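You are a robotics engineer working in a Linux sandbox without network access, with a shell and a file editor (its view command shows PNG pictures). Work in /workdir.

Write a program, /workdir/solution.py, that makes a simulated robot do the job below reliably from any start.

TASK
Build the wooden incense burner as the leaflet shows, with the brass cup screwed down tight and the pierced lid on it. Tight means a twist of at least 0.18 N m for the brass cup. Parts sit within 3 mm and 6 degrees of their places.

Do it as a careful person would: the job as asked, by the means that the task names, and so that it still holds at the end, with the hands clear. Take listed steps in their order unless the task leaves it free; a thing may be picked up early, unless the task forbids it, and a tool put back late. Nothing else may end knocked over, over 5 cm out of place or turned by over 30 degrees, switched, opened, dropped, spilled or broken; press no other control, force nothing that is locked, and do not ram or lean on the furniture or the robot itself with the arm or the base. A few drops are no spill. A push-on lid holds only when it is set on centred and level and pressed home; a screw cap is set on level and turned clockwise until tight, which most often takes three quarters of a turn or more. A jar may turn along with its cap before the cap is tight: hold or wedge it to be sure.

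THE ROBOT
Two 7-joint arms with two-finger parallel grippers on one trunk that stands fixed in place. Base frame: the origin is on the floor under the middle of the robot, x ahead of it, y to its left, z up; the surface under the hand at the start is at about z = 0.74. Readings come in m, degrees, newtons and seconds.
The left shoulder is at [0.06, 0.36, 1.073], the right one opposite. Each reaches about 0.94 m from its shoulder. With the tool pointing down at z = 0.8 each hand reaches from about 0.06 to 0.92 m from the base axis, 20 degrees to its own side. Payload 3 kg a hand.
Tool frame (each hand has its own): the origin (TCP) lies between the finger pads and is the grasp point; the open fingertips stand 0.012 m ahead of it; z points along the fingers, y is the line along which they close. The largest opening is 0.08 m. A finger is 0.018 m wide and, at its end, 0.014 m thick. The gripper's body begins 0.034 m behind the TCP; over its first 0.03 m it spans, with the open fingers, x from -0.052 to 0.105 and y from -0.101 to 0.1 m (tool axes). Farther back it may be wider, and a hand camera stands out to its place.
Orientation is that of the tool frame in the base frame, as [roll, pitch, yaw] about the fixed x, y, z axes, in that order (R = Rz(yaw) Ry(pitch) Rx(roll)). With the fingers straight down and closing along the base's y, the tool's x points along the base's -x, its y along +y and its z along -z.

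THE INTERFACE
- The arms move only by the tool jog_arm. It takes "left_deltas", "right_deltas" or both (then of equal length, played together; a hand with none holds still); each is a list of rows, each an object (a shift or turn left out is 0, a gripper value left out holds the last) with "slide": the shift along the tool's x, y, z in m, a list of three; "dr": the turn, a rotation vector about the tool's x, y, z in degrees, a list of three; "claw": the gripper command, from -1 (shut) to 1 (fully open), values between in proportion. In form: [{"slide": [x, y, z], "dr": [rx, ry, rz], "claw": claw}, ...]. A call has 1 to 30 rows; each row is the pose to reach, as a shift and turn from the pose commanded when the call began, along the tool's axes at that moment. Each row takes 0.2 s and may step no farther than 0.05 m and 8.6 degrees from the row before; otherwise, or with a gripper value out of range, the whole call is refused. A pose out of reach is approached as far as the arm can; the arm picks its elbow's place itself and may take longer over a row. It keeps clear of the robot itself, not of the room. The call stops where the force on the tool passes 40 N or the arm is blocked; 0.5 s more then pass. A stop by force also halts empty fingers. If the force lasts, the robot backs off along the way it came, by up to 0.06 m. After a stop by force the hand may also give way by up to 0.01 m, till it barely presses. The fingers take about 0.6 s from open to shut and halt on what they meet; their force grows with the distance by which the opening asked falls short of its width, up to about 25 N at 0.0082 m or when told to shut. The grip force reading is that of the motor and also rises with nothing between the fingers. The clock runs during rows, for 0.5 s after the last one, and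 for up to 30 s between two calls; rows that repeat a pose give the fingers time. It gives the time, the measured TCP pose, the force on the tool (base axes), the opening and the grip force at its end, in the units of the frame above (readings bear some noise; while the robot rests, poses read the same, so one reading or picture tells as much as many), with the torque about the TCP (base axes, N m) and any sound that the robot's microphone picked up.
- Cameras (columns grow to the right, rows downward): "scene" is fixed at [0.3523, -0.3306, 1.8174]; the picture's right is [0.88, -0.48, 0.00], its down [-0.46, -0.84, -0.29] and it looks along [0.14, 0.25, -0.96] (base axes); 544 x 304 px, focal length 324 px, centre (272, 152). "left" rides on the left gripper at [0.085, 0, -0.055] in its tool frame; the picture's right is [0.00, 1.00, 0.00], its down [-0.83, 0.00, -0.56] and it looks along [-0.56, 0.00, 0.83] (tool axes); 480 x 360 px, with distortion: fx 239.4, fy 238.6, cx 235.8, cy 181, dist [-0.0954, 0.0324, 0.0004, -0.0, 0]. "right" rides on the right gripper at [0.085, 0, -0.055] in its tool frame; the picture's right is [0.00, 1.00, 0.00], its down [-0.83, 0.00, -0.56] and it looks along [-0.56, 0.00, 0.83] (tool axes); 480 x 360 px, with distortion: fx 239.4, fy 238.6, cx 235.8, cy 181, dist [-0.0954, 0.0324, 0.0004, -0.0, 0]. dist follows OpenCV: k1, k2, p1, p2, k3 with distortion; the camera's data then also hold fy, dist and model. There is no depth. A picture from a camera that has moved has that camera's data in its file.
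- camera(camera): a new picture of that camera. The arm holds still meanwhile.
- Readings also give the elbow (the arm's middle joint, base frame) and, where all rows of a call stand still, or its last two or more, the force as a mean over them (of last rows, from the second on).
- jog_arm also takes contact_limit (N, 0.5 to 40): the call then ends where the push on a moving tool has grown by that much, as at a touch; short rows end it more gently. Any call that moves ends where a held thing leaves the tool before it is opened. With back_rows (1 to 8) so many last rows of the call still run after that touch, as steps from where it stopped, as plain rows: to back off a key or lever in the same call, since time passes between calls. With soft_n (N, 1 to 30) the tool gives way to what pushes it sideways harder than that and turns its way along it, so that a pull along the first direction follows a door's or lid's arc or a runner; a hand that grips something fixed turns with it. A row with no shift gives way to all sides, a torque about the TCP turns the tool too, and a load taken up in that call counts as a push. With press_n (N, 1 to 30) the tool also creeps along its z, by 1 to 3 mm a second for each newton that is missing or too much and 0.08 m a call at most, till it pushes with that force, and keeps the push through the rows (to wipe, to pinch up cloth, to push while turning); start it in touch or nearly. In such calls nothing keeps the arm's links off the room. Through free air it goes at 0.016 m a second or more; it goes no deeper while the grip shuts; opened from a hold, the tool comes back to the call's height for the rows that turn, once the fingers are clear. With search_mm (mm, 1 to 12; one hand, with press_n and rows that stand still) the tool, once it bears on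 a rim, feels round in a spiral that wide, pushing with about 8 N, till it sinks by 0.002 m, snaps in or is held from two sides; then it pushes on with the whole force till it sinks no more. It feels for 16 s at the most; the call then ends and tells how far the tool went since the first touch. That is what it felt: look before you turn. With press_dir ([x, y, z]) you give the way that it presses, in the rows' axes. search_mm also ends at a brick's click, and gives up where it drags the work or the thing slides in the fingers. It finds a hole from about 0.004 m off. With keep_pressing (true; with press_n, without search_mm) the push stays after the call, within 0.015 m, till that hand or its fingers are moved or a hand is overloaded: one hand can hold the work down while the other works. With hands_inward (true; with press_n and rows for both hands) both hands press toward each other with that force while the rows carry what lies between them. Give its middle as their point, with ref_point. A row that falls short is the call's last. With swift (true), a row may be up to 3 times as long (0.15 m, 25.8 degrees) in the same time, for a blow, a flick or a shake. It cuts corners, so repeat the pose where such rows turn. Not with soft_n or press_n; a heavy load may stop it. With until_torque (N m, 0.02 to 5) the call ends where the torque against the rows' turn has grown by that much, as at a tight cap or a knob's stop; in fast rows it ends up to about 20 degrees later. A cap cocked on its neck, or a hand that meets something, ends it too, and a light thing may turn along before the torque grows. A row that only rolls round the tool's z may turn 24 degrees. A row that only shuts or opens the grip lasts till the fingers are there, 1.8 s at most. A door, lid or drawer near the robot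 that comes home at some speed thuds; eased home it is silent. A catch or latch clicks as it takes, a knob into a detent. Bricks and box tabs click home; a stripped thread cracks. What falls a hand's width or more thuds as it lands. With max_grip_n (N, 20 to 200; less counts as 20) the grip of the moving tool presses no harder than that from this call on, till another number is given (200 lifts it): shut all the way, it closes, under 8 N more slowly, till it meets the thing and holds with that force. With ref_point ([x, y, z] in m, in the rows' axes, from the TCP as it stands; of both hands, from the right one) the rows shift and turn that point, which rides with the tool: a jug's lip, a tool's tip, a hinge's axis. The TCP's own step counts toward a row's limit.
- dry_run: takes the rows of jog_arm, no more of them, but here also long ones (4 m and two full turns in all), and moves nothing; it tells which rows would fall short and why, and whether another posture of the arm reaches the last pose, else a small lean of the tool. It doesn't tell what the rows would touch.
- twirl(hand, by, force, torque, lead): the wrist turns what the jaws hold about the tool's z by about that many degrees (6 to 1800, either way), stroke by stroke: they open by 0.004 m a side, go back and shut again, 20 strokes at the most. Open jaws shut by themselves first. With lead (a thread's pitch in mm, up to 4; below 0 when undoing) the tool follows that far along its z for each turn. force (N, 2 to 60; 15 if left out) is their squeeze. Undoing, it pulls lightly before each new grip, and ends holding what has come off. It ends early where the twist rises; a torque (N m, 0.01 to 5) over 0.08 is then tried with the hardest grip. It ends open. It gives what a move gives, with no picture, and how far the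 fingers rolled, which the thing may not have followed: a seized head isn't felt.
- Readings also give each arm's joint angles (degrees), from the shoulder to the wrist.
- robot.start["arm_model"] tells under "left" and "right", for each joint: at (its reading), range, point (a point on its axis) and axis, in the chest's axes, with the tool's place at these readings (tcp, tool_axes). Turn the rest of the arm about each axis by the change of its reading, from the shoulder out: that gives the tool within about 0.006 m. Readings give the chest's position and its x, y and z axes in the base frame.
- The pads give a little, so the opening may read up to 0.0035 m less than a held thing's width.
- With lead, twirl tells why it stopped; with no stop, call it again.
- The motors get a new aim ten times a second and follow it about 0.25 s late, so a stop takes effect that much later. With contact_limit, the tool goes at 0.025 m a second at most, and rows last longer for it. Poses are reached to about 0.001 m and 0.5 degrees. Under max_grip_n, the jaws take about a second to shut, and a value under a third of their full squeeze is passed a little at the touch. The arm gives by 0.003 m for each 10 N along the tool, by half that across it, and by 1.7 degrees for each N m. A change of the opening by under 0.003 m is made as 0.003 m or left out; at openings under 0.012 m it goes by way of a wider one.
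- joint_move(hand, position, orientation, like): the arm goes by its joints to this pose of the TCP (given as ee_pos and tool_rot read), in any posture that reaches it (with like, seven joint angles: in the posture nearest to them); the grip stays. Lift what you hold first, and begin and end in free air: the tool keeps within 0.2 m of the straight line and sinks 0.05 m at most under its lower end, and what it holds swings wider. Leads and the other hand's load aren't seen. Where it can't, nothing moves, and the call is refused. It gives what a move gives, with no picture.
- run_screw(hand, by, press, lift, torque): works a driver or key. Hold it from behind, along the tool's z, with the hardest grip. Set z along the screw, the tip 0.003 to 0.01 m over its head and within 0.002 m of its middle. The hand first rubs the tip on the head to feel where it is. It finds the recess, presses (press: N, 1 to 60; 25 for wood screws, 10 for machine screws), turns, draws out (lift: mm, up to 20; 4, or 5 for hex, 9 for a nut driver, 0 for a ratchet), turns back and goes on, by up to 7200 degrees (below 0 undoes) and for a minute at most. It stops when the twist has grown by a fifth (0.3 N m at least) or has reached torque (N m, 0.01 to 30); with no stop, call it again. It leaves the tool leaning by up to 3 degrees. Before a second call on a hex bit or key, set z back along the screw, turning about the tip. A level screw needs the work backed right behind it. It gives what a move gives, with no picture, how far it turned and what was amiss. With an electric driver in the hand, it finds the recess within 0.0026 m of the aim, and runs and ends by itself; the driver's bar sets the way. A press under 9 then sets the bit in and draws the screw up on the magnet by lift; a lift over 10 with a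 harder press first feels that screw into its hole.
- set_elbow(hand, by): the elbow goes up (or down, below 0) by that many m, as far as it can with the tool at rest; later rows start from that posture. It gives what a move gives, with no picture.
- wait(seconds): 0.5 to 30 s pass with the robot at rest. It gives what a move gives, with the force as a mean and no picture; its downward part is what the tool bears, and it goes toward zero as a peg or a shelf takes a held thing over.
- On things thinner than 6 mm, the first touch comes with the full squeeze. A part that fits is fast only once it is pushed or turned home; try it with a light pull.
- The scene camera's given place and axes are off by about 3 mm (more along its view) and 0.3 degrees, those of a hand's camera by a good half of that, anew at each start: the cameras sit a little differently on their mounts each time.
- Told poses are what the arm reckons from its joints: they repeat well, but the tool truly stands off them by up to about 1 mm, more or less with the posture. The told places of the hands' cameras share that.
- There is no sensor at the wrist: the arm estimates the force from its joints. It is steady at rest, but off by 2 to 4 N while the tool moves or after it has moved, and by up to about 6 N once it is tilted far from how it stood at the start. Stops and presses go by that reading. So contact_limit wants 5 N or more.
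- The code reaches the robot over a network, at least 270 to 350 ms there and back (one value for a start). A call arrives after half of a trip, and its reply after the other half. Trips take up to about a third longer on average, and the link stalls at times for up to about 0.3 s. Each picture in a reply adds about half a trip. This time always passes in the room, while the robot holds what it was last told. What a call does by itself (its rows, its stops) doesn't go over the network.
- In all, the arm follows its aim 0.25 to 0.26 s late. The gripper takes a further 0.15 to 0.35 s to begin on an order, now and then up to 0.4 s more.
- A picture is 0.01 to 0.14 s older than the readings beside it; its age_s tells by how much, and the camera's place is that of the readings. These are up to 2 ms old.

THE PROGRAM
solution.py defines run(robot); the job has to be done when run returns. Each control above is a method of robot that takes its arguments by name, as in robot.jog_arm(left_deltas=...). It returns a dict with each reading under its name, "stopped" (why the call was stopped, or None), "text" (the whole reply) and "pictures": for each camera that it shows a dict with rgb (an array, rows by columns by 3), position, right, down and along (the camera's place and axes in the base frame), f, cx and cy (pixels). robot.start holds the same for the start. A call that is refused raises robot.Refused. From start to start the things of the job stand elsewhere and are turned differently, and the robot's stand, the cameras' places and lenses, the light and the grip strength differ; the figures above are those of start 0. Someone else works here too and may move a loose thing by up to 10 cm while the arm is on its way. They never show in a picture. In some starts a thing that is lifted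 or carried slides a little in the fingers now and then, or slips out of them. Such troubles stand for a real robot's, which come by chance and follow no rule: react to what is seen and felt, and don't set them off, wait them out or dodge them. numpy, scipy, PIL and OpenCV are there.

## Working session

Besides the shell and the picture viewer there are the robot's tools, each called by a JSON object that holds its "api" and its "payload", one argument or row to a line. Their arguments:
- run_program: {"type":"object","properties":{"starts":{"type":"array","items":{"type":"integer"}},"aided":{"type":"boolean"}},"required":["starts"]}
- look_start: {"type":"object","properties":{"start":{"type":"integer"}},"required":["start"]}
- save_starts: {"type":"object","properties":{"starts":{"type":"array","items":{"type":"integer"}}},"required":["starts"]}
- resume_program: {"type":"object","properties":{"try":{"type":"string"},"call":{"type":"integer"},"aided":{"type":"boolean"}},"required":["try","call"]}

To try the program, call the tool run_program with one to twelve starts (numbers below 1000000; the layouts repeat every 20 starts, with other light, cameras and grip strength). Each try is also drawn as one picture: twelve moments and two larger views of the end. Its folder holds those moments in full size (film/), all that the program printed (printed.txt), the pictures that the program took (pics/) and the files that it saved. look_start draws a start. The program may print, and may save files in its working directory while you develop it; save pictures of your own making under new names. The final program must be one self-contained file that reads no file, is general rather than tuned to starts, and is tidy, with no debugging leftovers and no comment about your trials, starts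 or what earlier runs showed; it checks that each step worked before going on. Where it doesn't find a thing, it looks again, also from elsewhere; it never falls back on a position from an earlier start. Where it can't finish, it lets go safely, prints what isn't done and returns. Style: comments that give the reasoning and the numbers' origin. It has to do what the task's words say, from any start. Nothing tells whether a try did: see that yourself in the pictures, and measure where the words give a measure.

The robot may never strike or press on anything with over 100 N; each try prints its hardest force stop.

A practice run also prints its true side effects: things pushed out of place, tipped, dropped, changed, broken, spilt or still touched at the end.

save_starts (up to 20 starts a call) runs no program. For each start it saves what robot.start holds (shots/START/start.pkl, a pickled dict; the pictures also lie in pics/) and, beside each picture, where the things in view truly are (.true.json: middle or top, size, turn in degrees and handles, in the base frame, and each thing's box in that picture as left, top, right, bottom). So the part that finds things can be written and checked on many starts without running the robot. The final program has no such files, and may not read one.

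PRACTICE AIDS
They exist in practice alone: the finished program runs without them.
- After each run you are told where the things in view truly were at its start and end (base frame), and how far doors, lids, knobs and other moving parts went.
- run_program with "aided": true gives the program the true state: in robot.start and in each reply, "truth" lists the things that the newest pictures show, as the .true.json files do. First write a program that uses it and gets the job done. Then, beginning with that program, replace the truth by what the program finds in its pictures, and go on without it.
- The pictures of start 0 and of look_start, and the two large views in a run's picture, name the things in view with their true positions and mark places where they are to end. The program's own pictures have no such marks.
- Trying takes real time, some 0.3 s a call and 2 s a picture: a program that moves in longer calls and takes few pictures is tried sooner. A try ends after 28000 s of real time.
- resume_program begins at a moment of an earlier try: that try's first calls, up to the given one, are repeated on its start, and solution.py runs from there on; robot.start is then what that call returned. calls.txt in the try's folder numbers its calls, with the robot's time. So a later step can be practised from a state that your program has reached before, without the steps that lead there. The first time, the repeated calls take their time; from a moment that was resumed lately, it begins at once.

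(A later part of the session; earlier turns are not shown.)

```bash
cd /workdir && sed -n 1,450p src/e_build.py
```

```text
# ---------------------------------------------------------------- ways to grip

# Height and width of the pillar's upper collar, of the cup's wall above the crown's rim and
# of the lid's knob.
HOLDS = {"pillar": (56 * MM, 17 * MM), "cup": (44 * MM, 53 * MM), "lid": (44 * MM, 15 * MM)}
# More holds on a part that lies: where along it and how far beside it (mm), how far askew to
# either side, the most that it is wide there (mm), and how unwelcome the less sure hold is.
LYING_HOLDS = {"pillar": [(56, 0, 0, 17, 40), (35, 0, 0, 16, 50), (60, 0, 0, 17, 55),
                          (56, 0, 35, 30, 60), (35, 0, 90, 70, 70), (35, 4, 90, 70, 85),
                          (35, 0, 80, 70, 85), (35, 7, 90, 70, 100)],
               "cup": [(44, 0, 0, 53, 40), (40, 0, 20, 66, 60)],
               "lid": [(44, 0, 0, 15, 40), (11, 0, 0, 55, 40), (14, 0, 30, 60, 60),
                       (20, 0, 60, 60, 140)]}
# Tilts from which a part that is let go on the table still falls back upright.
RIGHTS_ITSELF = {"pillar": (0,), "crown": (0,), "cup": (0, 15), "lid": (0, 20, 38)}

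# A pose of the tool with the jaws' opening on the way there, how unwelcome it is, the width
# that the jaws should find or the seat that the part should get to, how far aside of it the
# hand comes down and goes up, and the points to which the closing jaws would swing the part.
Option = namedtuple("Option", "tool opening penalty width seat aside sweep",
                    defaults=(0, 0, None, np.zeros(3), ()))


def backed(tool, by):
    return tool @ Pose(-UP * by)


def above(option, height):
    return option.tool.shifted(option.aside).at_height(height)


def room(option, points):
    """The hand's least clearance at an option and on the way to it."""
    tool = option.tool
    away = tool.shifted(option.aside).raised(length(option.aside))
    way = [backed(tool, by) for by in (0, 0.012, 0.024, 0.04, 0.07)]
    way += [tool.raised(0.02), away.raised(0.04), away.raised(0.09)]
    return min(clearance(pose, option.opening, points) for pose in way)


def grasp(tool, width, penalty):
    return Option(tool, min(width + 20 * MM, 0.08), penalty, width)


def grasps(name, pose):
    """The ways to grip a part that rests in that pose."""
    if name == "crown":
        # The crown is wider than the jaws, so they pinch a wall, which flares by 21.5 degrees.
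        return [grasp(pose @ hand_pose(turn(UP, yaw) @ [0, 46.5 * side * MM, 32 * MM], yaw,
                                       (-21.5 * side, 0, 0)), 8 * MM, 0)
                for yaw in range(0, 360, 90) for side in (-1, 1)]
    height, width = HOLDS[name]
    if pose.tilt > UPSIDE_DOWN:
        # Only the cup can stand on its head.  Any nearer its rim, the palm would meet its base.
        return [grasp(hand_pose(pose(UP * 26 * MM), yaw, (0, lean, 0)), width, 45 - lean)
                for yaw in range(0, 360, 15) for lean in (45, 25, 0, -25)]
    if pose.tilt > LYING:
        return lying_grasps(name, pose)
    # Slantwise to the rack, the next pillar is neither in the fingers' nor in the camera's way.
    yaws = (55, 125, 235, 305) if name == "pillar" and pose.height > 0.01 else range(0, 360, 15)
    return [grasp(pose @ hand_pose(UP * height, yaw, (0, lean, 0)), width, abs(lean))
            for yaw in yaws for lean in (0, -22, 22)]


def lying_grasps(name, pose):
    """A hand that leans toward a lying part's top can stand it up by leaning the other way.

    Where there is no room for that, any other grip at least fetches it out into the open.
    """
    def over(point, yaw, lean):
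        tool = hand_pose(point, yaw, (0, lean, 0))
        lowest = abs(tool.R[2]) @ [9, 0, 12] * MM        # the corner of a fingertip
        floor = max(tool.height - width / 2, 0) if name == "pillar" else 0
        return tool.at_height(max(tool.height, floor + lowest + 1.3 * MM))

    height, width = HOLDS[name]
    holds = [(UP * height, 0, 0, 45, width, 0)]
    holds += [(UP * along * MM, beside * MM, skew + about, lean, span * MM, penalty + abs(lean) / 3)
              for along, beside, angle, span, penalty in LYING_HOLDS[name]
              for skew in {-angle, angle} for about in (0, 180) for lean in (0, -25, 25, -45, 45)]
    body = pose(SHAPES[name].dots)
    for point, beside, skew, lean, span, penalty in holds:
        for end in (pose, pose @ END_OVER_END) if name == "pillar" else (pose,):
            place = end(point) + beside * np.cross(UP, end.axis)
            tool = over(place, bearing(end.axis) + skew, lean)
            option = grasp(tool, span, penalty)
            # The part's own body, such as the lid's rim, may be in the palm's way.
            if clearance(tool, option.opening, body) > MM:
                swung = Pose(place, turn(UP, wrap(skew, 90)))(body - place)
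                # Leaving along its own axis, a leant hand can draw a part out from under the crown.
                yield option._replace(aside=tool.axis * [-0.07, -0.07, 0],
                                      sweep=swung[length(swung - body) > 8 * MM])


def detours(start, goal, centre, radius):
    """The turning points of the two ways that keep that far from a centre, but for their ends."""
    ends = start - centre, goal - centre
    first, last = (np.degrees(np.arccos(min(radius / length(end[:2]), 0.8))) for end in ends)
    for sense in (1, -1):
        sweep = sense * (bearing(ends[1]) - bearing(ends[0])) % 360
        yield [centre + radius * turn(UP, bearing(ends[0]) + sense * angle)[:, 0]
               for angle in np.arange(first, sweep - last, 15)]


# ---------------------------------------------------------------- building

# How far above its seat a part first meets the burner: the pillar's peg, the rod through the
# crown's floor, the rod in the cup's base, the lid's lip.
FIRST_TOUCH = {"pillar": 10 * MM, "crown": 25 * MM, "cup": 6 * MM, "lid": 7.5 * MM}
LOW = 80 * MM            # a part carried so high clears the loose ones, and can't fall far
CUP_OPENING = 63 * MM    # any wider, and a finger beside the mounted cup meets the crown
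HOLD_DOWN_N = 9          # so pressed, the burner only turns along at 0.5 N m; unpressed at 0.2
TIGHT_NM = 0.22          # the 0.18 N m asked for, and some to spare
THREAD = 4 * 360         # degrees: the cup goes down 4 mm on a thread of 1 mm pitch
ALL_ROUND = -40, 20, 80  # turns of the wrist, within its range, that show a spot from three sides
# Hand positions from which the cameras, tipped 15 degrees downward, cover the table.
LOOKOUTS = [(0.45, -0.33), (0.47, -0.08), (0.47, 0.18), (0.62, -0.45), (0.62, -0.2),
            (0.6, 0.05), (0.62, 0.38), (0.38, 0.35), (0.38, -0.2)]


class Builder:
    """Takes the leaflet's steps one by one, and keeps track of what is built and what is held."""

    def __init__(self, robot):
        self.hands = [Hand(robot, "left"), Hand(robot, "right")]
        self.hand = self.hands[1]    # one hand works at a time
        self.table = Table()
        self.holes = list(PILLAR_SEATS)
        self.later = ["crown", "cup", "screwing", "lid"]     # the leaflet's steps after the pillars
        self.counted = True          # whether it is certain which holes are empty
        self.part = None             # name of the part in the fingers
        self.grip = None             # its pose in the tool's frame
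        self.taken = None            # the tool's pose when it was gripped
        self.misses = 0              # how often it has failed to go home
        self.screwed = 0             # degrees by which the cup has been turned on the rod
        self.chosen, self.failed = [], []    # the tool pose last chosen; those that led nowhere

    def use(self, hand):
        left, right = self.hands
        (right if hand is left else left).park()
        self.hand = hand

    def hand_for(self, pose):
        if self.hand.stretch(pose) > REACH:
            self.use(min(self.hands, key=lambda hand: hand.stretch(pose)))
        return self.hand

    def lose(self, name):
        """A part isn't where it should be: it may have fallen, even onto the pillars."""
        self.table.tumbled.add(name)
        self.counted = False

    # ------------------------------------------------------------ looking

    def look(self, wanted=None):
        view = self.hand.look()
        self.table.update(view, wanted, [self.measure_grip(view)] if self.part else [])

    def measure_grip(self, view):
        held = measure_held(view, SHAPES[self.part], self.grip, list(self.table.things.values()))
        log('held', self.part, held, view.tool.inverse() @ held.pose)  #DEV
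        if self.hand.width < 2 * MM or held.score < 0.3:
            raise Setback(f"the {self.part} isn't where it should be in the fingers")
        before, self.grip = self.grip, view.tool.inverse() @ held.pose
        # A pillar that leans by 2 degrees wedges in its hole and springs out when it is let go.
        # No picture tells its lean that well, so one that has slid is stood down and taken anew.
        if self.part == "pillar" and length(self.grip.p - before.p) > 3 * MM:
            raise Setback("the pillar has slid in the fingers")
        return held

    def search(self, name, found):
        """Looks from one place after another, the nearest first, until found() holds."""
        places = list(LOOKOUTS)
        if name == "pillar":
            places += [tuple(thing.middle[:2]) for other, thing in self.table.things.items()
                       if other in ("rack", "burner")]
        while not found():
            if not places:
                self.lose(name)
                raise Setback(f"the {name} is nowhere to be seen")
            x, y = min(places, key=lambda xy: length(xy - self.hand.pose.p[:2]))
            places.remove((x, y))
            pose = hand_pose([x, y, TABLE_Z + HIGH], 0, (0, 15, 0))
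            if not self.part:
                self.use(self.hands[int(y < 0)])
            if self.hand.stretch(pose) < REACH:
                self.hand.travel(pose, None if self.part else 0.08)
                self.look()

    def find(self, name):
        self.search(name, lambda: name in self.table.things)
        return self.table.things[name]

    def look_at(self, point, side):
        """A picture of a point from within easy reach, with the wrist turned by side degrees."""
        spot = Pose(point).at_height(self.carry_height() + 0.07)
        hand = self.hand_for(spot)
        stretch, outward = hand.stretch(spot), unit((spot.p - hand.shoulder) * [1, 1, 0])
        spot = spot.shifted(outward * (np.clip(stretch, 0.42, 0.68) - stretch))
        tool = hand_pose(spot.p, hand.middle_yaw(spot) + side * hand.side)
        hand.travel(tool @ Pose([0.04, 0, 0]), 0.08)
        return hand.look()

    def look_on_burner(self, name):
        """Whether a fallen part has stayed on top of the burner; from afar that can't be told."""
        if name == "pillar" or name not in self.table.tumbled:
            return False
        point = self.table.last_seen["burner"].middle
        return self.table.find_perched([self.look_at(point, side) for side in ALL_ROUND], name)

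    def pin_down(self, name):
        """One picture doesn't tell if a fallen part lies on the table or higher up; three do."""
        table = self.table
        point, views, sightings = table.things[name].middle, [], []
        for side in ALL_ROUND:
            views.append(self.look_at(point, side))
            table.update(views[-1], name)
            seen = table.things.get(name)
            if seen and length(seen.middle - point) < 0.07:
                sightings.append((views[-1].pose.p, seen))
        if not sightings:
            raise Moved(f"the {name} isn't where it seemed to be")
        pose = triangulate(views, sightings, table.lookalikes(name), table.others(name)).pose
        if name == "pillar" and pose.tilt > 90:
            pose = pose @ END_OVER_END
        table.things[name] = grounded(SHAPES[name], pose)
        log('pinned', pose, (pose(SHAPES[name].middle) / MM).round(1), table.things[name])  #DEV

    def loose(self, name):
        """The known parts of that name that wait, in the order in which to take them."""
        strays = [thing for other, thing in self.table.things.items() if other == name]
        if name != "pillar":
            return strays
        burner = self.table.last_seen["burner"]
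        racked = sorted(self.table.racked, key=lambda part: length(part.middle - burner.middle))
        # A stray comes first, unless it lies so near the rack's pillars that they are in the way.
        hemmed_in = any(stray.pose.tilt > LYING and length(stray.middle - part.middle) < 0.08
                        for stray in strays for part in racked)
        return racked + strays if hemmed_in else strays + racked

    # ------------------------------------------------------------ choosing the hand's pose

    def carry_height(self):
        """The height at which a held part's underside clears the burner, with room to slide."""
        return self.table.shapes["burner"].corners[:, 2].max() + 25 * MM

    def cost(self, option, points):
        """How unwelcome an option is, counted like millimetres of missing room."""
        hand, tool = self.hand, option.tool
        wrist = hand.wrist_turn(tool)
        possible = abs(wrist) < 135 and table_gap(tool, option.opening) > 0
        gap = room(option, points) if possible else 0
        if gap <= 0:
            return np.inf
        # The elbow nears its stops unless the wrist is 0.4 to 0.72 m from the shoulder.
        strain = abs(length(backed(tool, WRIST_BACK).p - hand.shoulder) - 0.56) - 0.16
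        failures = sum(difference(tool, failed) < 20 for failed in self.failed)
        # A far turn of the wrist takes the whole arm round with it, the more the hand leans.
        wound = abs(wrist - 25 * hand.side) / 25 * max(1, angle_between(tool.axis, -UP) / 8 - 2)
        cramped = 60 * ramp(hand.wrist_gap(tool, points), 0.03, 0) + 40 * ramp(gap, 3 * MM, 0)
        # A knock against the foot can jolt the pillars out of it.
        knocks = len(option.sweep) and KDTree(points).query(option.sweep)[0].min() < 4 * MM
        return (option.penalty - min(gap / MM, 20) + wound + cramped + 200 * max(strain, 0)
                + 30 * failures + 100 * knocks)

    def choose(self, options, height, without=None):
        """The best option that the hand can get to, down from that height; or None."""
        points = self.table.obstacles(without)
        ranked = sorted(((self.cost(option, points), option) for option in options),
                        key=lambda entry: entry[0])
        for cost, option in ranked[:40]:
            tool = option.tool
            if cost < np.inf and self.hand.reaches(above(option, height), backed(tool, 0.07), tool):
                log('choose', self.hand.name, round(cost, 1), round(self.hand.wrist_turn(option.tool)), option.tool, sum(c < np.inf for c, _ in ranked))  #DEV
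                self.chosen = [tool]
                return option
        log('no choice', self.hand.name, sum(c < np.inf for c, _ in ranked))  #DEV
        return None

    # ------------------------------------------------------------ carrying

    def least_heights(self, poses, floor):
        """How low the hand can pass each pose, with itself and its part above the floor."""
        hand, part = self.hand, self.grip(SHAPES[self.part].dots)
        points = self.table.tall_obstacles()
        tree, heights = KDTree(points), []
        for tool in poses:
            lowest = min(table_gap(tool, hand.width), tool(part)[:, 2].min() - TABLE_Z)
            tool = tool.raised(floor - lowest)
            # Over its hole, a pillar is 28 mm from the rod and a finger 13 mm.
            while tool.height < HIGH and (tree.query(tool(part))[0].min() < 22 * MM
                                          or clearance(tool, hand.width, points) < 10 * MM
                                          or hand.wrist_gap(tool, points) < 30 * MM):
                tool = tool.raised(10 * MM)
            heights.append(tool.height)
        return np.array(heights)

    def sidestep(self, tool):
        """A pillar waits beside its hole: one that falls right into it can wedge and spring out."""
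        outward = unit((tool.p - self.table.last_seen["burner"].pose.p) * [1, 1, 0])
        return outward * (15 * MM if self.part == "pillar" else 0)

    def lift(self, aside):
        self.hand.rise(self.least_heights([self.hand.aim.shifted(aside)], LOW)[0], aside)

    def way_to(self, goal, floor):
        """Poses that take the held part to above the goal, as low as what is in the way allows."""
        def way_through(points):
            stations = [Pose(point, goal.R).at_height(hand.aim.height) for point in points]
            poses = [hand.aim, *hand.route(stations, 0.025)]
            least = self.least_heights(poses, floor)
            least[0] = max(least[0], hand.aim.height)
            # Up a step early and down a step late, by 20 mm a step.
            steps = abs(np.subtract.outer(*[np.arange(len(poses))] * 2))
            heights = (least - 20 * MM * np.maximum(steps - 1, 0)).max(1)
            return [*map(Pose.at_height, poses, heights), goal.at_height(least[-1])]

        hand, centre = self.hand, self.table.last_seen["burner"].pose.p
        rounds = [points for points in detours(hand.aim.p, goal.p, centre, 0.09)
                  if points and all(map(hand.at_ease, points))]
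        # Rather round the burner than over it: from twice the height, a pillar that slips does
        # several times the harm, and may bounce off the table.
        return min((way_through([*points, goal.p]) for points in [[], *rounds]),
                   key=lambda way: sum(pose.height ** 4 for pose in way))

    # ------------------------------------------------------------ picking up, setting down

    def fetch(self, name):
        """Takes a part; one that doesn't stand upright is first stood on the table."""
        for _ in range(4):
            if self.pick(name).pose.tilt < 2:
                return
            self.set_down()
        raise Setback(f"the {name} won't stand")

    def pick(self, name):
        """Grips a part and lifts it; gives the part as it stood."""
        known, option = self.hover_over(name)
        thing, option = self.close_in(name, known, option)
        hand = self.hand
        lying = thing.pose.tilt > LYING and name != "crown"
        hand.creep(option.tool, 4 * MM if lying else 0)              # a fingertip meets the table
        hand.grip(0)
        log('grip', name, hand.width, hand.pose.inverse() @ thing.pose)  #DEV
        least = 4 * MM if lying else option.width - 6 * MM           # the pads give
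        if not least < hand.width < option.width + 2 * MM:
            self.let_go(option.opening)
            self.table.tumbled.add(name)
            raise Setback(f"the fingers didn't close on the {name}")
        grip = hand.pose.inverse() @ thing.pose
        if lying and hand.width < 20 * MM:                           # it now lies along the pads
            grip = Pose(R=swing(grip.axis, grip.axis * [1, 0, 1])) @ grip
        if name == "pillar" and grip.inverse().p[2] < 35 * MM:
            grip = grip @ END_OVER_END
        self.part, self.grip, self.taken = name, grip, hand.pose
        # Soon away from over the rack, where a falling pillar would knock the others about.
        aside = (-0.06, 0, 0) if known in self.table.racked else option.aside
        self.table.remove(name, known)
        self.lift(aside)
        return thing

    def hover_over(self, name):
        """Goes above a part and looks; follows it if someone has moved it meanwhile."""
        perched = self.look_on_burner(name)
        self.find("burner")
        self.search(name, lambda: self.loose(name))
        height = self.carry_height() + (70 if perched else 30) * MM
        for _ in range(4):
            known = self.table.things.get(name)
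            fallen = known and name != "crown" and (name == "pillar" or known.pose.tilt > LYING)
            if fallen and not perched:
                self.pin_down(name)
            thing, option = self.choose_grasp(name, height)
            self.hand.travel(above(option, height), option.opening)
            if (fallen or perched) and thing not in self.table.racked:
                return thing, option
            self.look("rack" if thing in self.table.racked else name)
            expected = thing.middle
            thing = min(self.loose(name), key=lambda p: length(p.middle - expected), default=None)
            if thing is None:
                break
            shift = (thing.middle - expected) * [1, 1, 0]
            option = option._replace(tool=option.tool.shifted(shift))
            if length(shift) < 8 * MM and room(option, self.table.obstacles(thing)) > 0:
                return thing, option
        raise Moved(f"the {name} isn't where it was")

    def choose_grasp(self, name, height):
        """Best with the hand that reaches both the part and the burner with ease."""
        for thing in self.loose(name):
            ends = thing.pose, self.table.last_seen["burner"].pose
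            for hand in sorted(self.hands, key=lambda hand: max(map(hand.stretch, ends))):
                self.use(hand)
                option = self.choose(grasps(name, thing.pose), height, thing)
                if option:
                    return thing, option
        if name == "pillar" and name in self.table.things:
            self.make_room(self.table.things[name])
        else:
            self.table.pass_over(name)
        raise Setback(f"neither hand had a free way to the {name}")

    def make_room(self, pillar):
        """Moves the loose part or the foot that hems a fallen pillar in, if there is one."""
        gaps = {name: length(thing.middle - pillar.middle)
                for name, thing in self.table.things.items() if name in SEATS}
        # Beside the foot means not on it, and no farther off than half the palm and half the foot.
        beside = 0.05 < length((self.table.last_seen["burner"].middle - pillar.middle)[:2]) < 0.17
        if min(gaps.values(), default=1) < 0.11:
            self.pick(min(gaps, key=gaps.get))
            self.set_down()
        elif not (beside and self.slide_foot(pillar)):
            self.table.pass_over("pillar")

    def ways_to_slide(self, foot, pillar):
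        """Poses with the open jaws round the foot's rod, and free ways for a pad to push it."""
        points, apart = self.table.obstacles(foot), (foot.middle - pillar.middle) * [1, 1, 0]
        for yaw, sense in product(range(0, 360, 90), (-1, 1)):
            # Between the pillars and as low as the palm allows, so that the foot doesn't rock.
            tool = hand_pose(foot.pose.at_height(101 * MM).p, foot.pose.yaw + yaw)
            x, y, _ = sense * tool.inverse()(points).T
            # The foot's sides are 58 mm from the rod; it may veer by 15 mm and stops 42 mm short.
            span = y[(y > 58 * MM) & (abs(x) < 73 * MM)].min(initial=0.22) - 0.1
            way = sense * max(span, 0) * tool.R[:, 1]
            gain = length(apart + way) - length(apart)
            if gain > 20 * MM and self.hand.at_ease(tool.p + way):
                yield Option(tool, 14 * MM, -gain / MM, aside=way)

    def slide_foot(self, pillar):
        """Slides the foot away from a pillar; tells whether there was a way to."""
        self.count_pillars()                         # which measures the foot from close by
        foot, hand, height = self.find("burner"), self.hand, self.carry_height()
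        option = self.choose(self.ways_to_slide(foot, pillar), height, foot)
        if not option:
            return False
        self.counted = False                         # the recount also sees where the foot ends up
        hand.travel(option.tool.at_height(height), option.opening)
        hand.creep(option.tool)
        # Slowly and without gripping, as a jolt would throw the seated pillars out.
        hand.feel(option.tool.shifted(option.aside))
        foot.pose = foot.pose.shifted(hand.pose.p - option.tool.p)
        self.let_go(self.release_opening())
        return True

    def close_in(self, name, thing, option):
        """A last look from 35 mm before the grip; gives the part and the grip as seen there."""
        self.hand.go(backed(option.tool, 70 * MM))
        self.hand.creep(backed(option.tool, 35 * MM))
        seen = self.table.close_up(self.hand.look(), name, thing)
        log('close', name, seen)  #DEV
```

```bash
cd /workdir && sed -n 450,880p src/e_build.py
```

```text
        log('close', name, seen)  #DEV
        if seen.score < FOUND or length(seen.middle - thing.middle) > 8 * MM:
            raise Moved(f"the {name} isn't where it was")
        nearest = min(grasps(name, seen.pose), key=lambda new: difference(new.tool, option.tool))
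        if difference(nearest.tool, option.tool) > 25:
            raise Moved(f"the {name} has turned")
        self.hand.go(backed(nearest.tool, 30 * MM))
        return seen, nearest

    def release_opening(self):
        return min(self.hand.width + 11 * MM, 0.08)

    def let_go(self, opening):
        self.part = None
        self.hand.grip(opening)
        self.hand.go(backed(self.hand.aim, 40 * MM), step=10 * MM)

    def resting_places(self):
        """A spread of good spots for the held part, each with how unwelcome it is."""
        burner = self.table.last_seen["burner"].pose
        builders = [hand for hand in self.hands if hand.stretch(burner) < REACH]
        radius = length(SHAPES[self.part].corners[:, :2]).max()
        places = []
        for spot, gap in self.table.free_spots():
            if gap > radius + 25 * MM and self.hand.at_ease(spot):
                cramped = max(radius + 0.1 - gap, 0) / MM        # room for a hand at any yaw
                handy = any(hand.at_ease(spot) for hand in builders)
                way = length((spot - self.hand.pose.p)[:2])
                places.append((spot, cramped + 20 * way + 60 * (not handy)))
        return sorted(places, key=lambda place: place[1])[:60:2]

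    def ways_to_set_down(self, lean):
        """Poses of the hand, at that lean, in which the held part just touches a free spot."""
        corners = self.grip(SHAPES[self.part].corners)
        for spot, penalty in self.resting_places():
            outward = unit((spot - self.hand.shoulder) * [1, 1, 0])
            for yaw in range(0, 360, 30):
                tool = hand_pose(spot, yaw, lean)
                # Leaning outward, away from the shoulder, is what the wrist does best.
                yield Option(tool.raised(TABLE_Z - tool(corners)[:, 2].min()),
                             self.release_opening(), penalty - 20 * tool.axis @ outward)

    def choose_set_down(self, height):
        """Upright, or tilted no more than it recovers from; else where it can be stood up next."""
        lean = yaw_and_lean(self.grip.inverse())[1]
        for slack in RIGHTS_ITSELF[self.part]:
            eased = lean - unit(lean) * min(slack, length(lean))
            option = self.choose(self.ways_to_set_down(eased), height)
            if option:
                return option
        points = self.table.obstacles()
        options = []
        lean = yaw_and_lean(self.taken)[1]
        if (self.taken @ self.grip).tilt > UPSIDE_DOWN:
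            lean = (0, -30, 0)                           # onto its side, as far as the camera lets
        for option in self.ways_to_set_down(lean):
            next_grasp = next(iter(grasps(self.part, option.tool @ self.grip)))
            options.append(option._replace(penalty=option.penalty + self.cost(next_grasp, points)))
        # With no room anywhere else, it goes back to where it was.
        return self.choose(options, height) or Option(self.taken, self.release_opening())

    def set_down(self):
        """Puts the held part on a free spot of the table and looks how it stands."""
        hand, name = self.hand, self.part
        option = self.choose_set_down(LOW + 55 * MM)
        tool = option.tool
        hand.follow([*self.way_to(tool, LOW), tool.raised(30 * MM)])     # it may have slid so far
        hand.feel(tool.raised(-1.5 * MM), 8)
        log('down', hand.pose, hand.reading('wrist_force'), hand.reply['stopped'])  #DEV
        self.table.put(name, tool @ self.grip)
        self.let_go(option.opening)
        upright = hand_pose(tool.p, yaw_and_lean(tool)[0])
        hand.travel(upright.at_height(self.carry_height() + 55 * MM))
        self.look(name)
        hand.unwind()

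    # ------------------------------------------------------------ joining

    def hover_at(self, seat):
        """Carries the part over a seat and looks; gives the seat, turned as suits the hand."""
        yaws = range(0, 360, 90) if self.part == "crown" else np.arange(22.5, 360, 45)
        seats = [seat @ Pose(R=turn(UP, yaw)) for yaw in yaws]
        if self.part != "crown":
            self.grip = without_spin(self.grip, Pose(R=DOWN))
        floor = LOW if self.part == "pillar" else self.carry_height()
        for _ in range(5):
            hold = self.grip.inverse()
            pose = self.find("burner").pose
            option = self.choose([Option(pose @ place @ hold, self.release_opening(), seat=place)
                                  for place in seats], floor + hold.p[2])
            if not option:
                raise Setback(f"held like this, the {self.part} can't be brought to its seat")
            way = self.way_to(option.tool.shifted(self.sidestep(option.tool)), floor)
            log('way', *[f'{length((t.p - pose.p)[:2]) / MM:.0f}@{t.height / MM:.0f}' for t in way])  #DEV
            afar = [tool for tool in way if length((tool.p - pose.p)[:2]) > 0.12]
            if floor == LOW and length((way[0].p - pose.p)[:2]) > 0.18:
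                self.hand.follow(afar)               # someone may have moved the burner in the way
                self.look()
                continue
            self.hand.follow(way)
            self.look("burner")
            if "burner" in self.table.things:
                moved = (pose @ seat).inverse() @ self.table.things["burner"].pose @ seat
                slid = length(self.grip.inverse().p - hold.p)
                if length(moved.p) < 8 * MM and abs(wrap(moved.yaw)) < 5 and slid < 5 * MM:
                    return option.seat
        raise Moved("the burner isn't where it was")

    def compare(self, seat):
        """The held part's pose and that of its seat, both from one new picture."""
        view = self.hand.look()
        held = self.measure_grip(view)
        seen = self.table.refit(view, "burner", [held])
        if not seen:
            raise Moved("the burner isn't where it was")
        # The burner stands level, whatever slight tilt its fit has taken on.
        goal = Pose((seen.pose @ seat).p, turn(UP, seen.pose.yaw) @ seat.R)
        log('compare', seen, 'off', ((held.pose.p - goal.p) @ view.tool.R / MM).round(1))  #DEV
        return held.pose, goal if self.part == "crown" else without_spin(goal, held.pose)

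    def align(self, seat):
        """Centres the part 5 mm above its first touch; gives the way down to its seat."""
        gap = FIRST_TOUCH[self.part] + 5 * MM
        self.hand.creep((self.table.things["burner"].pose @ seat).raised(gap) @ self.grip.inverse())
        # After a miss, aim 0.8 mm aside, another way each time, in case the picture misleads.
        aside = turn(UP, 137 * self.misses)[0] * 0.8 * MM * (self.misses > 1)
        for _ in range(6):
            held, goal = self.compare(seat)
            shift, angles = goal.raised(gap).p + aside - held.p, rotvec(goal.R @ held.R.T)
            if length(shift[:2]) < 0.6 * MM and length(angles) < 0.7:
                return gap - shift[2]
            if length(shift[:2]) > 12 * MM:
                raise Moved("the burner isn't where it was")
            # The joints stick by about 0.5 mm and then overshoot, so go only most of the way.
            nudge = Pose(held.p + 0.8 * shift, rotmat(0.8 * angles) @ held.R) @ held.inverse()
            self.hand.go(nudge @ self.hand.aim, step=5 * MM)
        return gap - 0.2 * shift[2]

    def push_down(self, way):
        # The lid's blunt lip sticks on the cup's rim if it is 1 mm off; while it turns, it slides
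        # in from 2 mm off.  Clockwise, so that it can't loosen the cup.
        spin = turn(UP, -45 if self.part == "lid" else 0)
        aim = self.hand.aim
        centre = aim(self.grip.p)
        self.hand.feel(Pose(centre, spin).raised(-way) @ aim.shifted(-centre))

    def join(self, seat):
        """Sets the held part into its seat and sees that it is home; keeps hold of it."""
        hand = self.hand
        seat = self.hover_at(seat)
        way = self.align(seat)
        before = self.grip
        for _ in range(2):                           # a brush on the way can end a push early
            self.push_down(way + 3 * MM)             # 3 mm past the seat make a push of 10 N
            log('push', hand.reading('wrist_force'), hand.reply['stopped'])  #DEV
            held, goal = self.compare(seat)
            way = held.height - goal.height
            centred = length((held.p - goal.p)[:2]) < 3 * MM and held.tilt < 4
            if way < 1.9 * MM or not centred:
                break
        if way >= 1.9 * MM or not centred:
            self.misses += 1
            raise Setback(f"the {self.part} didn't go home")
        self.misses = 0
        # If the seat has drawn the part's lower end aside, the hand follows to right it.
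        drawn = hand.aim.R @ (self.grip.p - before.p) * [1, 1, 0]
        if length(drawn) > 0.8 * MM:
            hand.go(hand.aim.shifted(drawn))
            self.compare(seat)  #DEV

    # ------------------------------------------------------------ checking

    def inspect(self, sides, extra=None):
        """Pictures of the burner, each with its fit; extra is a shape that may stand on it.

        A side is a turn of the wrist, or None for a picture from where the hand is.
        """
        for side in sides:
            pose = self.find("burner").pose
            view = self.hand.look() if side is None else self.look_at(pose.p, side)
            burner = self.table.refit(view, "burner", [Thing(extra, pose)] if extra else [])
            if burner:
                yield view, burner
            else:
                self.table.update(view, "burner")

    def sits(self, name, seat, sides=(None, 50, -10, 20)):
        """Whether a part is seen in its seat; in doubt, the hand looks from other sides too."""
        for view, burner in self.inspect(sides, SHAPES[name].placed(seat)):
            goal = burner.pose @ seat
            part = fit([view], Thing(SHAPES[name], goal), SEATED, [burner])
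            log('sits', name, burner, part, 'off', ((part.pose.p - goal.p) @ view.tool.R / MM).round(1), round(shows_through(view, burner, part), 2))  #DEV
            # The lid's outline also fits the open cup, but then the cup's inside shows through.
            least = max(0.4, shows_through(view, burner, part) + 0.15)
            if part.score > least and length(part.pose.p - goal.p) < 2.5 * MM:
                return True
        return False

    def confirm(self, name, seat):
        if not self.sits(name, seat):
            self.lose(name)
            raise Setback(f"the {name} didn't stay in its seat")

    def count_pillars(self):
        """Sees which holes are empty: whatever falls on a pillar can knock it out."""
        self.table.model_burner(SHAPES["uncounted foot"])
        scores, astray = [], set()
        for view, foot in self.inspect((20, -20, 60)):
            pillars = pillars_in(view, Thing(SHAPES["foot"], foot.pose), PILLAR_SEATS)
            scores.append([pillar.score for pillar in pillars])
            log('count', foot, np.round(scores[-1], 2), [round(length(p.pose.p - foot.pose(s.p)) / MM, 1) for p, s in zip(pillars, PILLAR_SEATS)])  #DEV
            # One that has slipped may have dropped into a hole, or may stand just beside it.
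            for seat, pillar in zip(PILLAR_SEATS, pillars):
                offset = length(pillar.pose.p - foot.pose(seat.p))
                if pillar.score > PILLAR_SHOWS and offset > 3 * MM:
                    astray.add(seat)
            holes = [seat for seat, best in zip(PILLAR_SEATS, np.max(scores, 0))
                     if best < PILLAR_SHOWS or (seat in astray and seat in self.holes)]
            if holes == self.holes:
                break
            self.table.tumbled.add("pillar")
        if not scores:
            raise Moved("the burner isn't where it was")
        self.holes = holes
        filled = [SHAPES["pillar"].placed(seat) for seat in PILLAR_SEATS if seat not in holes]
        self.table.model_burner(sum(filled, SHAPES["foot"]))

    def take_stock(self):
        """Counts the pillars and seeks a missing one at once, as it may lie in the hand's way."""
        table = self.table
        if self.look_on_burner("crown"):             # caught on the rod, it hides the pillars
            self.pick("crown")
            self.set_down()
        self.count_pillars()
        table.forget_strays_on_foot()                # they may be in a hole after all
        table.sought |= set(self.todo())
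        with suppress(Setback):                      # it may show once the others are gone
            self.search("pillar", lambda: "pillar" in table.things
                        or len(table.racked) >= len(self.holes))
        self.counted = True

    # ------------------------------------------------------------ screwing

    def twist(self, angle):
        """Turns the cup clockwise, pressing down; gives the torque against the turn."""
        hand = self.hand
        steps = np.linspace(0, -angle, int(np.ceil(angle / 8)) + 1)[1:]
        poses = [Pose(hand.aim.p, turn(UP, step) @ hand.aim.R) for step in steps]
        stopped = hand.play(poses, press_n=HOLD_DOWN_N)
        if stopped:
            raise Setback(f"the cup couldn't be turned ({stopped})")
        self.screwed += angle
        return hand.reading("moment")[2]

    def stroke_start(self):
        """The grip on the mounted cup, with the wrist wound back for a stroke of 240 degrees."""
        centre = self.find("burner").pose.at_height(SCREWED_DOWN.p[2] + 46 * MM)
        return hand_pose(centre.p, self.hand_for(centre).middle_yaw(centre) + 122)

    def look_at_cup(self):
        """Goes above the start of a stroke and measures the burner, following it if it moves."""
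        for _ in range(4):
            tool = self.stroke_start()
            self.hand.travel(tool.raised(45 * MM), CUP_OPENING)
            view = self.hand.look()
            cup = Thing(SHAPES["cup"], self.table.things["burner"].pose @ SCREWED_DOWN)
            burner = self.table.refit(view, "burner", [cup])
            if not burner:
                self.table.update(view, "burner")
            elif length((burner.pose.p - tool.p)[:2]) < 8 * MM:
                return
        raise Moved("the burner isn't where it was")

    def grip_mounted_cup(self):
        tool = self.stroke_start()
        self.hand.travel(tool.raised(28 * MM), CUP_OPENING)
        self.hand.creep(tool)
        self.hand.grip(0)
        if abs(self.hand.width - HOLDS["cup"][1]) > 7 * MM:
            raise Setback("the fingers didn't close on the cup")

    def stroke(self, free, resisted):
        """Turns the gripped cup in steps as far as the wrist goes; tells whether it resisted.

        free collects the torque readings while it turns freely, which give their zero.
        """
        hand = self.hand
        lowest = hand.pose.height - 4 * MM           # the fingers may slide down toward the crown
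        while hand.wrist_turn(hand.pose) > -105 and hand.pose.height > lowest:
            # Small steps at the thread's end, so as not to drag the burner far round.
            torque = self.twist(4 if resisted or self.screwed > THREAD else 16)
            log('tw', len(free), torque, hand.pose, hand.reading('wrist_force'))  #DEV
            # One reading is off by up to 0.25 N m, so the mean of eight has to bear it out.
            enough = TIGHT_NM + (np.median(free) if len(free) > 5 else 0.2)
            if torque < enough:
                free.append(torque)
                continue
            checks = [self.twist(2) for _ in range(8)]
            log('checks', round(enough, 2), checks)  #DEV
            if np.mean(checks) > enough:
                return True
        return False

    def tighten(self):
        """Turns until the cup is felt to resist and is seen to drag the burner round with it.

        If the burner stands too firmly for that, it has to resist in two strokes running.
        """
        free, resisted = [], 0
        self.look_at_cup()
        for _ in range(14):                          # twice the thread's four turns
            self.grip_mounted_cup()
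            yaw = self.table.things["burner"].pose.yaw
            resisted = resisted + 1 if self.stroke(free, resisted) else 0
            self.hand.grip(CUP_OPENING)
            self.look_at_cup()
            dragged = wrap(yaw - self.table.last_seen["burner"].pose.yaw, 90)
            log('dragged', dragged, resisted)  #DEV
            if resisted and (abs(dragged) > 3 or resisted > 1):
                self.confirm("cup", SCREWED_DOWN)
                self.table.add_to_burner("cup", SCREWED_DOWN)
                return
        raise Setback("the cup doesn't get tight")

    # ------------------------------------------------------------ the leaflet's steps

    def next_hole(self):
        """The farthest, so that no pillar stands between the camera and the next.

        One that has failed twice waits, as a fallen pillar may lie across it.
        """
        def rank(hole):
            place = self.table.last_seen["burner"].pose @ hole
            failures = sum(length((tool.p - place.p)[:2]) < 10 * MM for tool in self.failed)
            return failures // 2 - self.hand.stretch(place)

        return min(self.holes, key=rank)

    def put_on(self, name):
        """Fetches a part, joins it to the burner and lets go; gives its seat."""
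        if not self.part:
            self.fetch(name)
        seat = SEATS.get(name) or self.next_hole()
        self.join(seat)
        self.let_go(min(self.release_opening(), CUP_OPENING))
        self.confirm(name, seat)
        return seat

    def add_pillar(self):
        seat = self.put_on("pillar")
        self.table.add_to_burner("pillar", seat)
        self.holes.remove(seat)
        self.counted = bool(self.holes)              # count them once more before the crown

    def add(self, name):
        # A part that got lost right over the burner may have dropped into its seat.
        missing = name in self.table.tumbled and not (self.part or self.loose(name))
        if not (missing and self.sits(name, SEATS[name], (20,))):
            self.put_on(name)
        if name != "cup":
            self.table.add_to_burner(name, SEATS[name])

    def todo(self):
        return ["pillar"] * len(self.holes) + self.later

    def advance(self):
        """Does the next step."""
        if not self.counted and "crown" in self.later:
            self.take_stock()
        self.table.sought = {"burner", "rack", *self.todo()}
        if self.holes:
            self.add_pillar()
        elif self.later[0] == "screwing":
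            self.tighten()
            self.later.pop(0)
        else:
            self.add(self.later[0])
            self.later.pop(0)

    def back_off(self, keep_hold):
        """After a setback: up and clear of everything, and what is held goes on the table."""
        hand = self.hand
        if self.part:
            hand.grip(0)
            if hand.width < 2 * MM:
                self.lose(self.part)
                self.part = None
        if self.part:
            self.lift(self.sidestep(hand.aim))
            if not keep_hold:
                self.counted = False                 # a crown that is lifted can draw a pillar out
                self.set_down()
        else:
            hand.grip(self.release_opening())
            hand.rise(self.carry_height() + 60 * MM)
            self.look()
            hand.unwind()

    def insist(self, step, *arguments):
        """Tries a step until it works, fifteen times at the most."""
        setback, self.failed = None, []
        for _ in range(15):
            try:
                if setback:
                    self.back_off(isinstance(setback, Moved))
                step(*arguments)
                return True
            except (Setback, self.hand.robot.Refused) as reason:
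                print(f"Setback: {reason}.")
                setback = reason
                self.failed += self.chosen
        return False

    def survey(self):
        self.search("whole kit", lambda: set(SEARCHES) - {"pillar"} <= set(self.table.things))

    def build(self):
        """Gives the steps that are not done."""
        going = self.insist(self.survey) or "burner" in self.table.last_seen
        for _ in range(16):                          # eight steps, and pillars that are knocked out
            if going and self.todo():
                going = self.insist(self.advance)
        if not going:
            self.insist(self.back_off, False)
        self.insist(self.hand.park)
        return self.todo()


def run(robot):
    todo = Builder(robot).build()
    print(f"Not done: {', '.join(todo)}." if todo else "The incense burner is built.")
```

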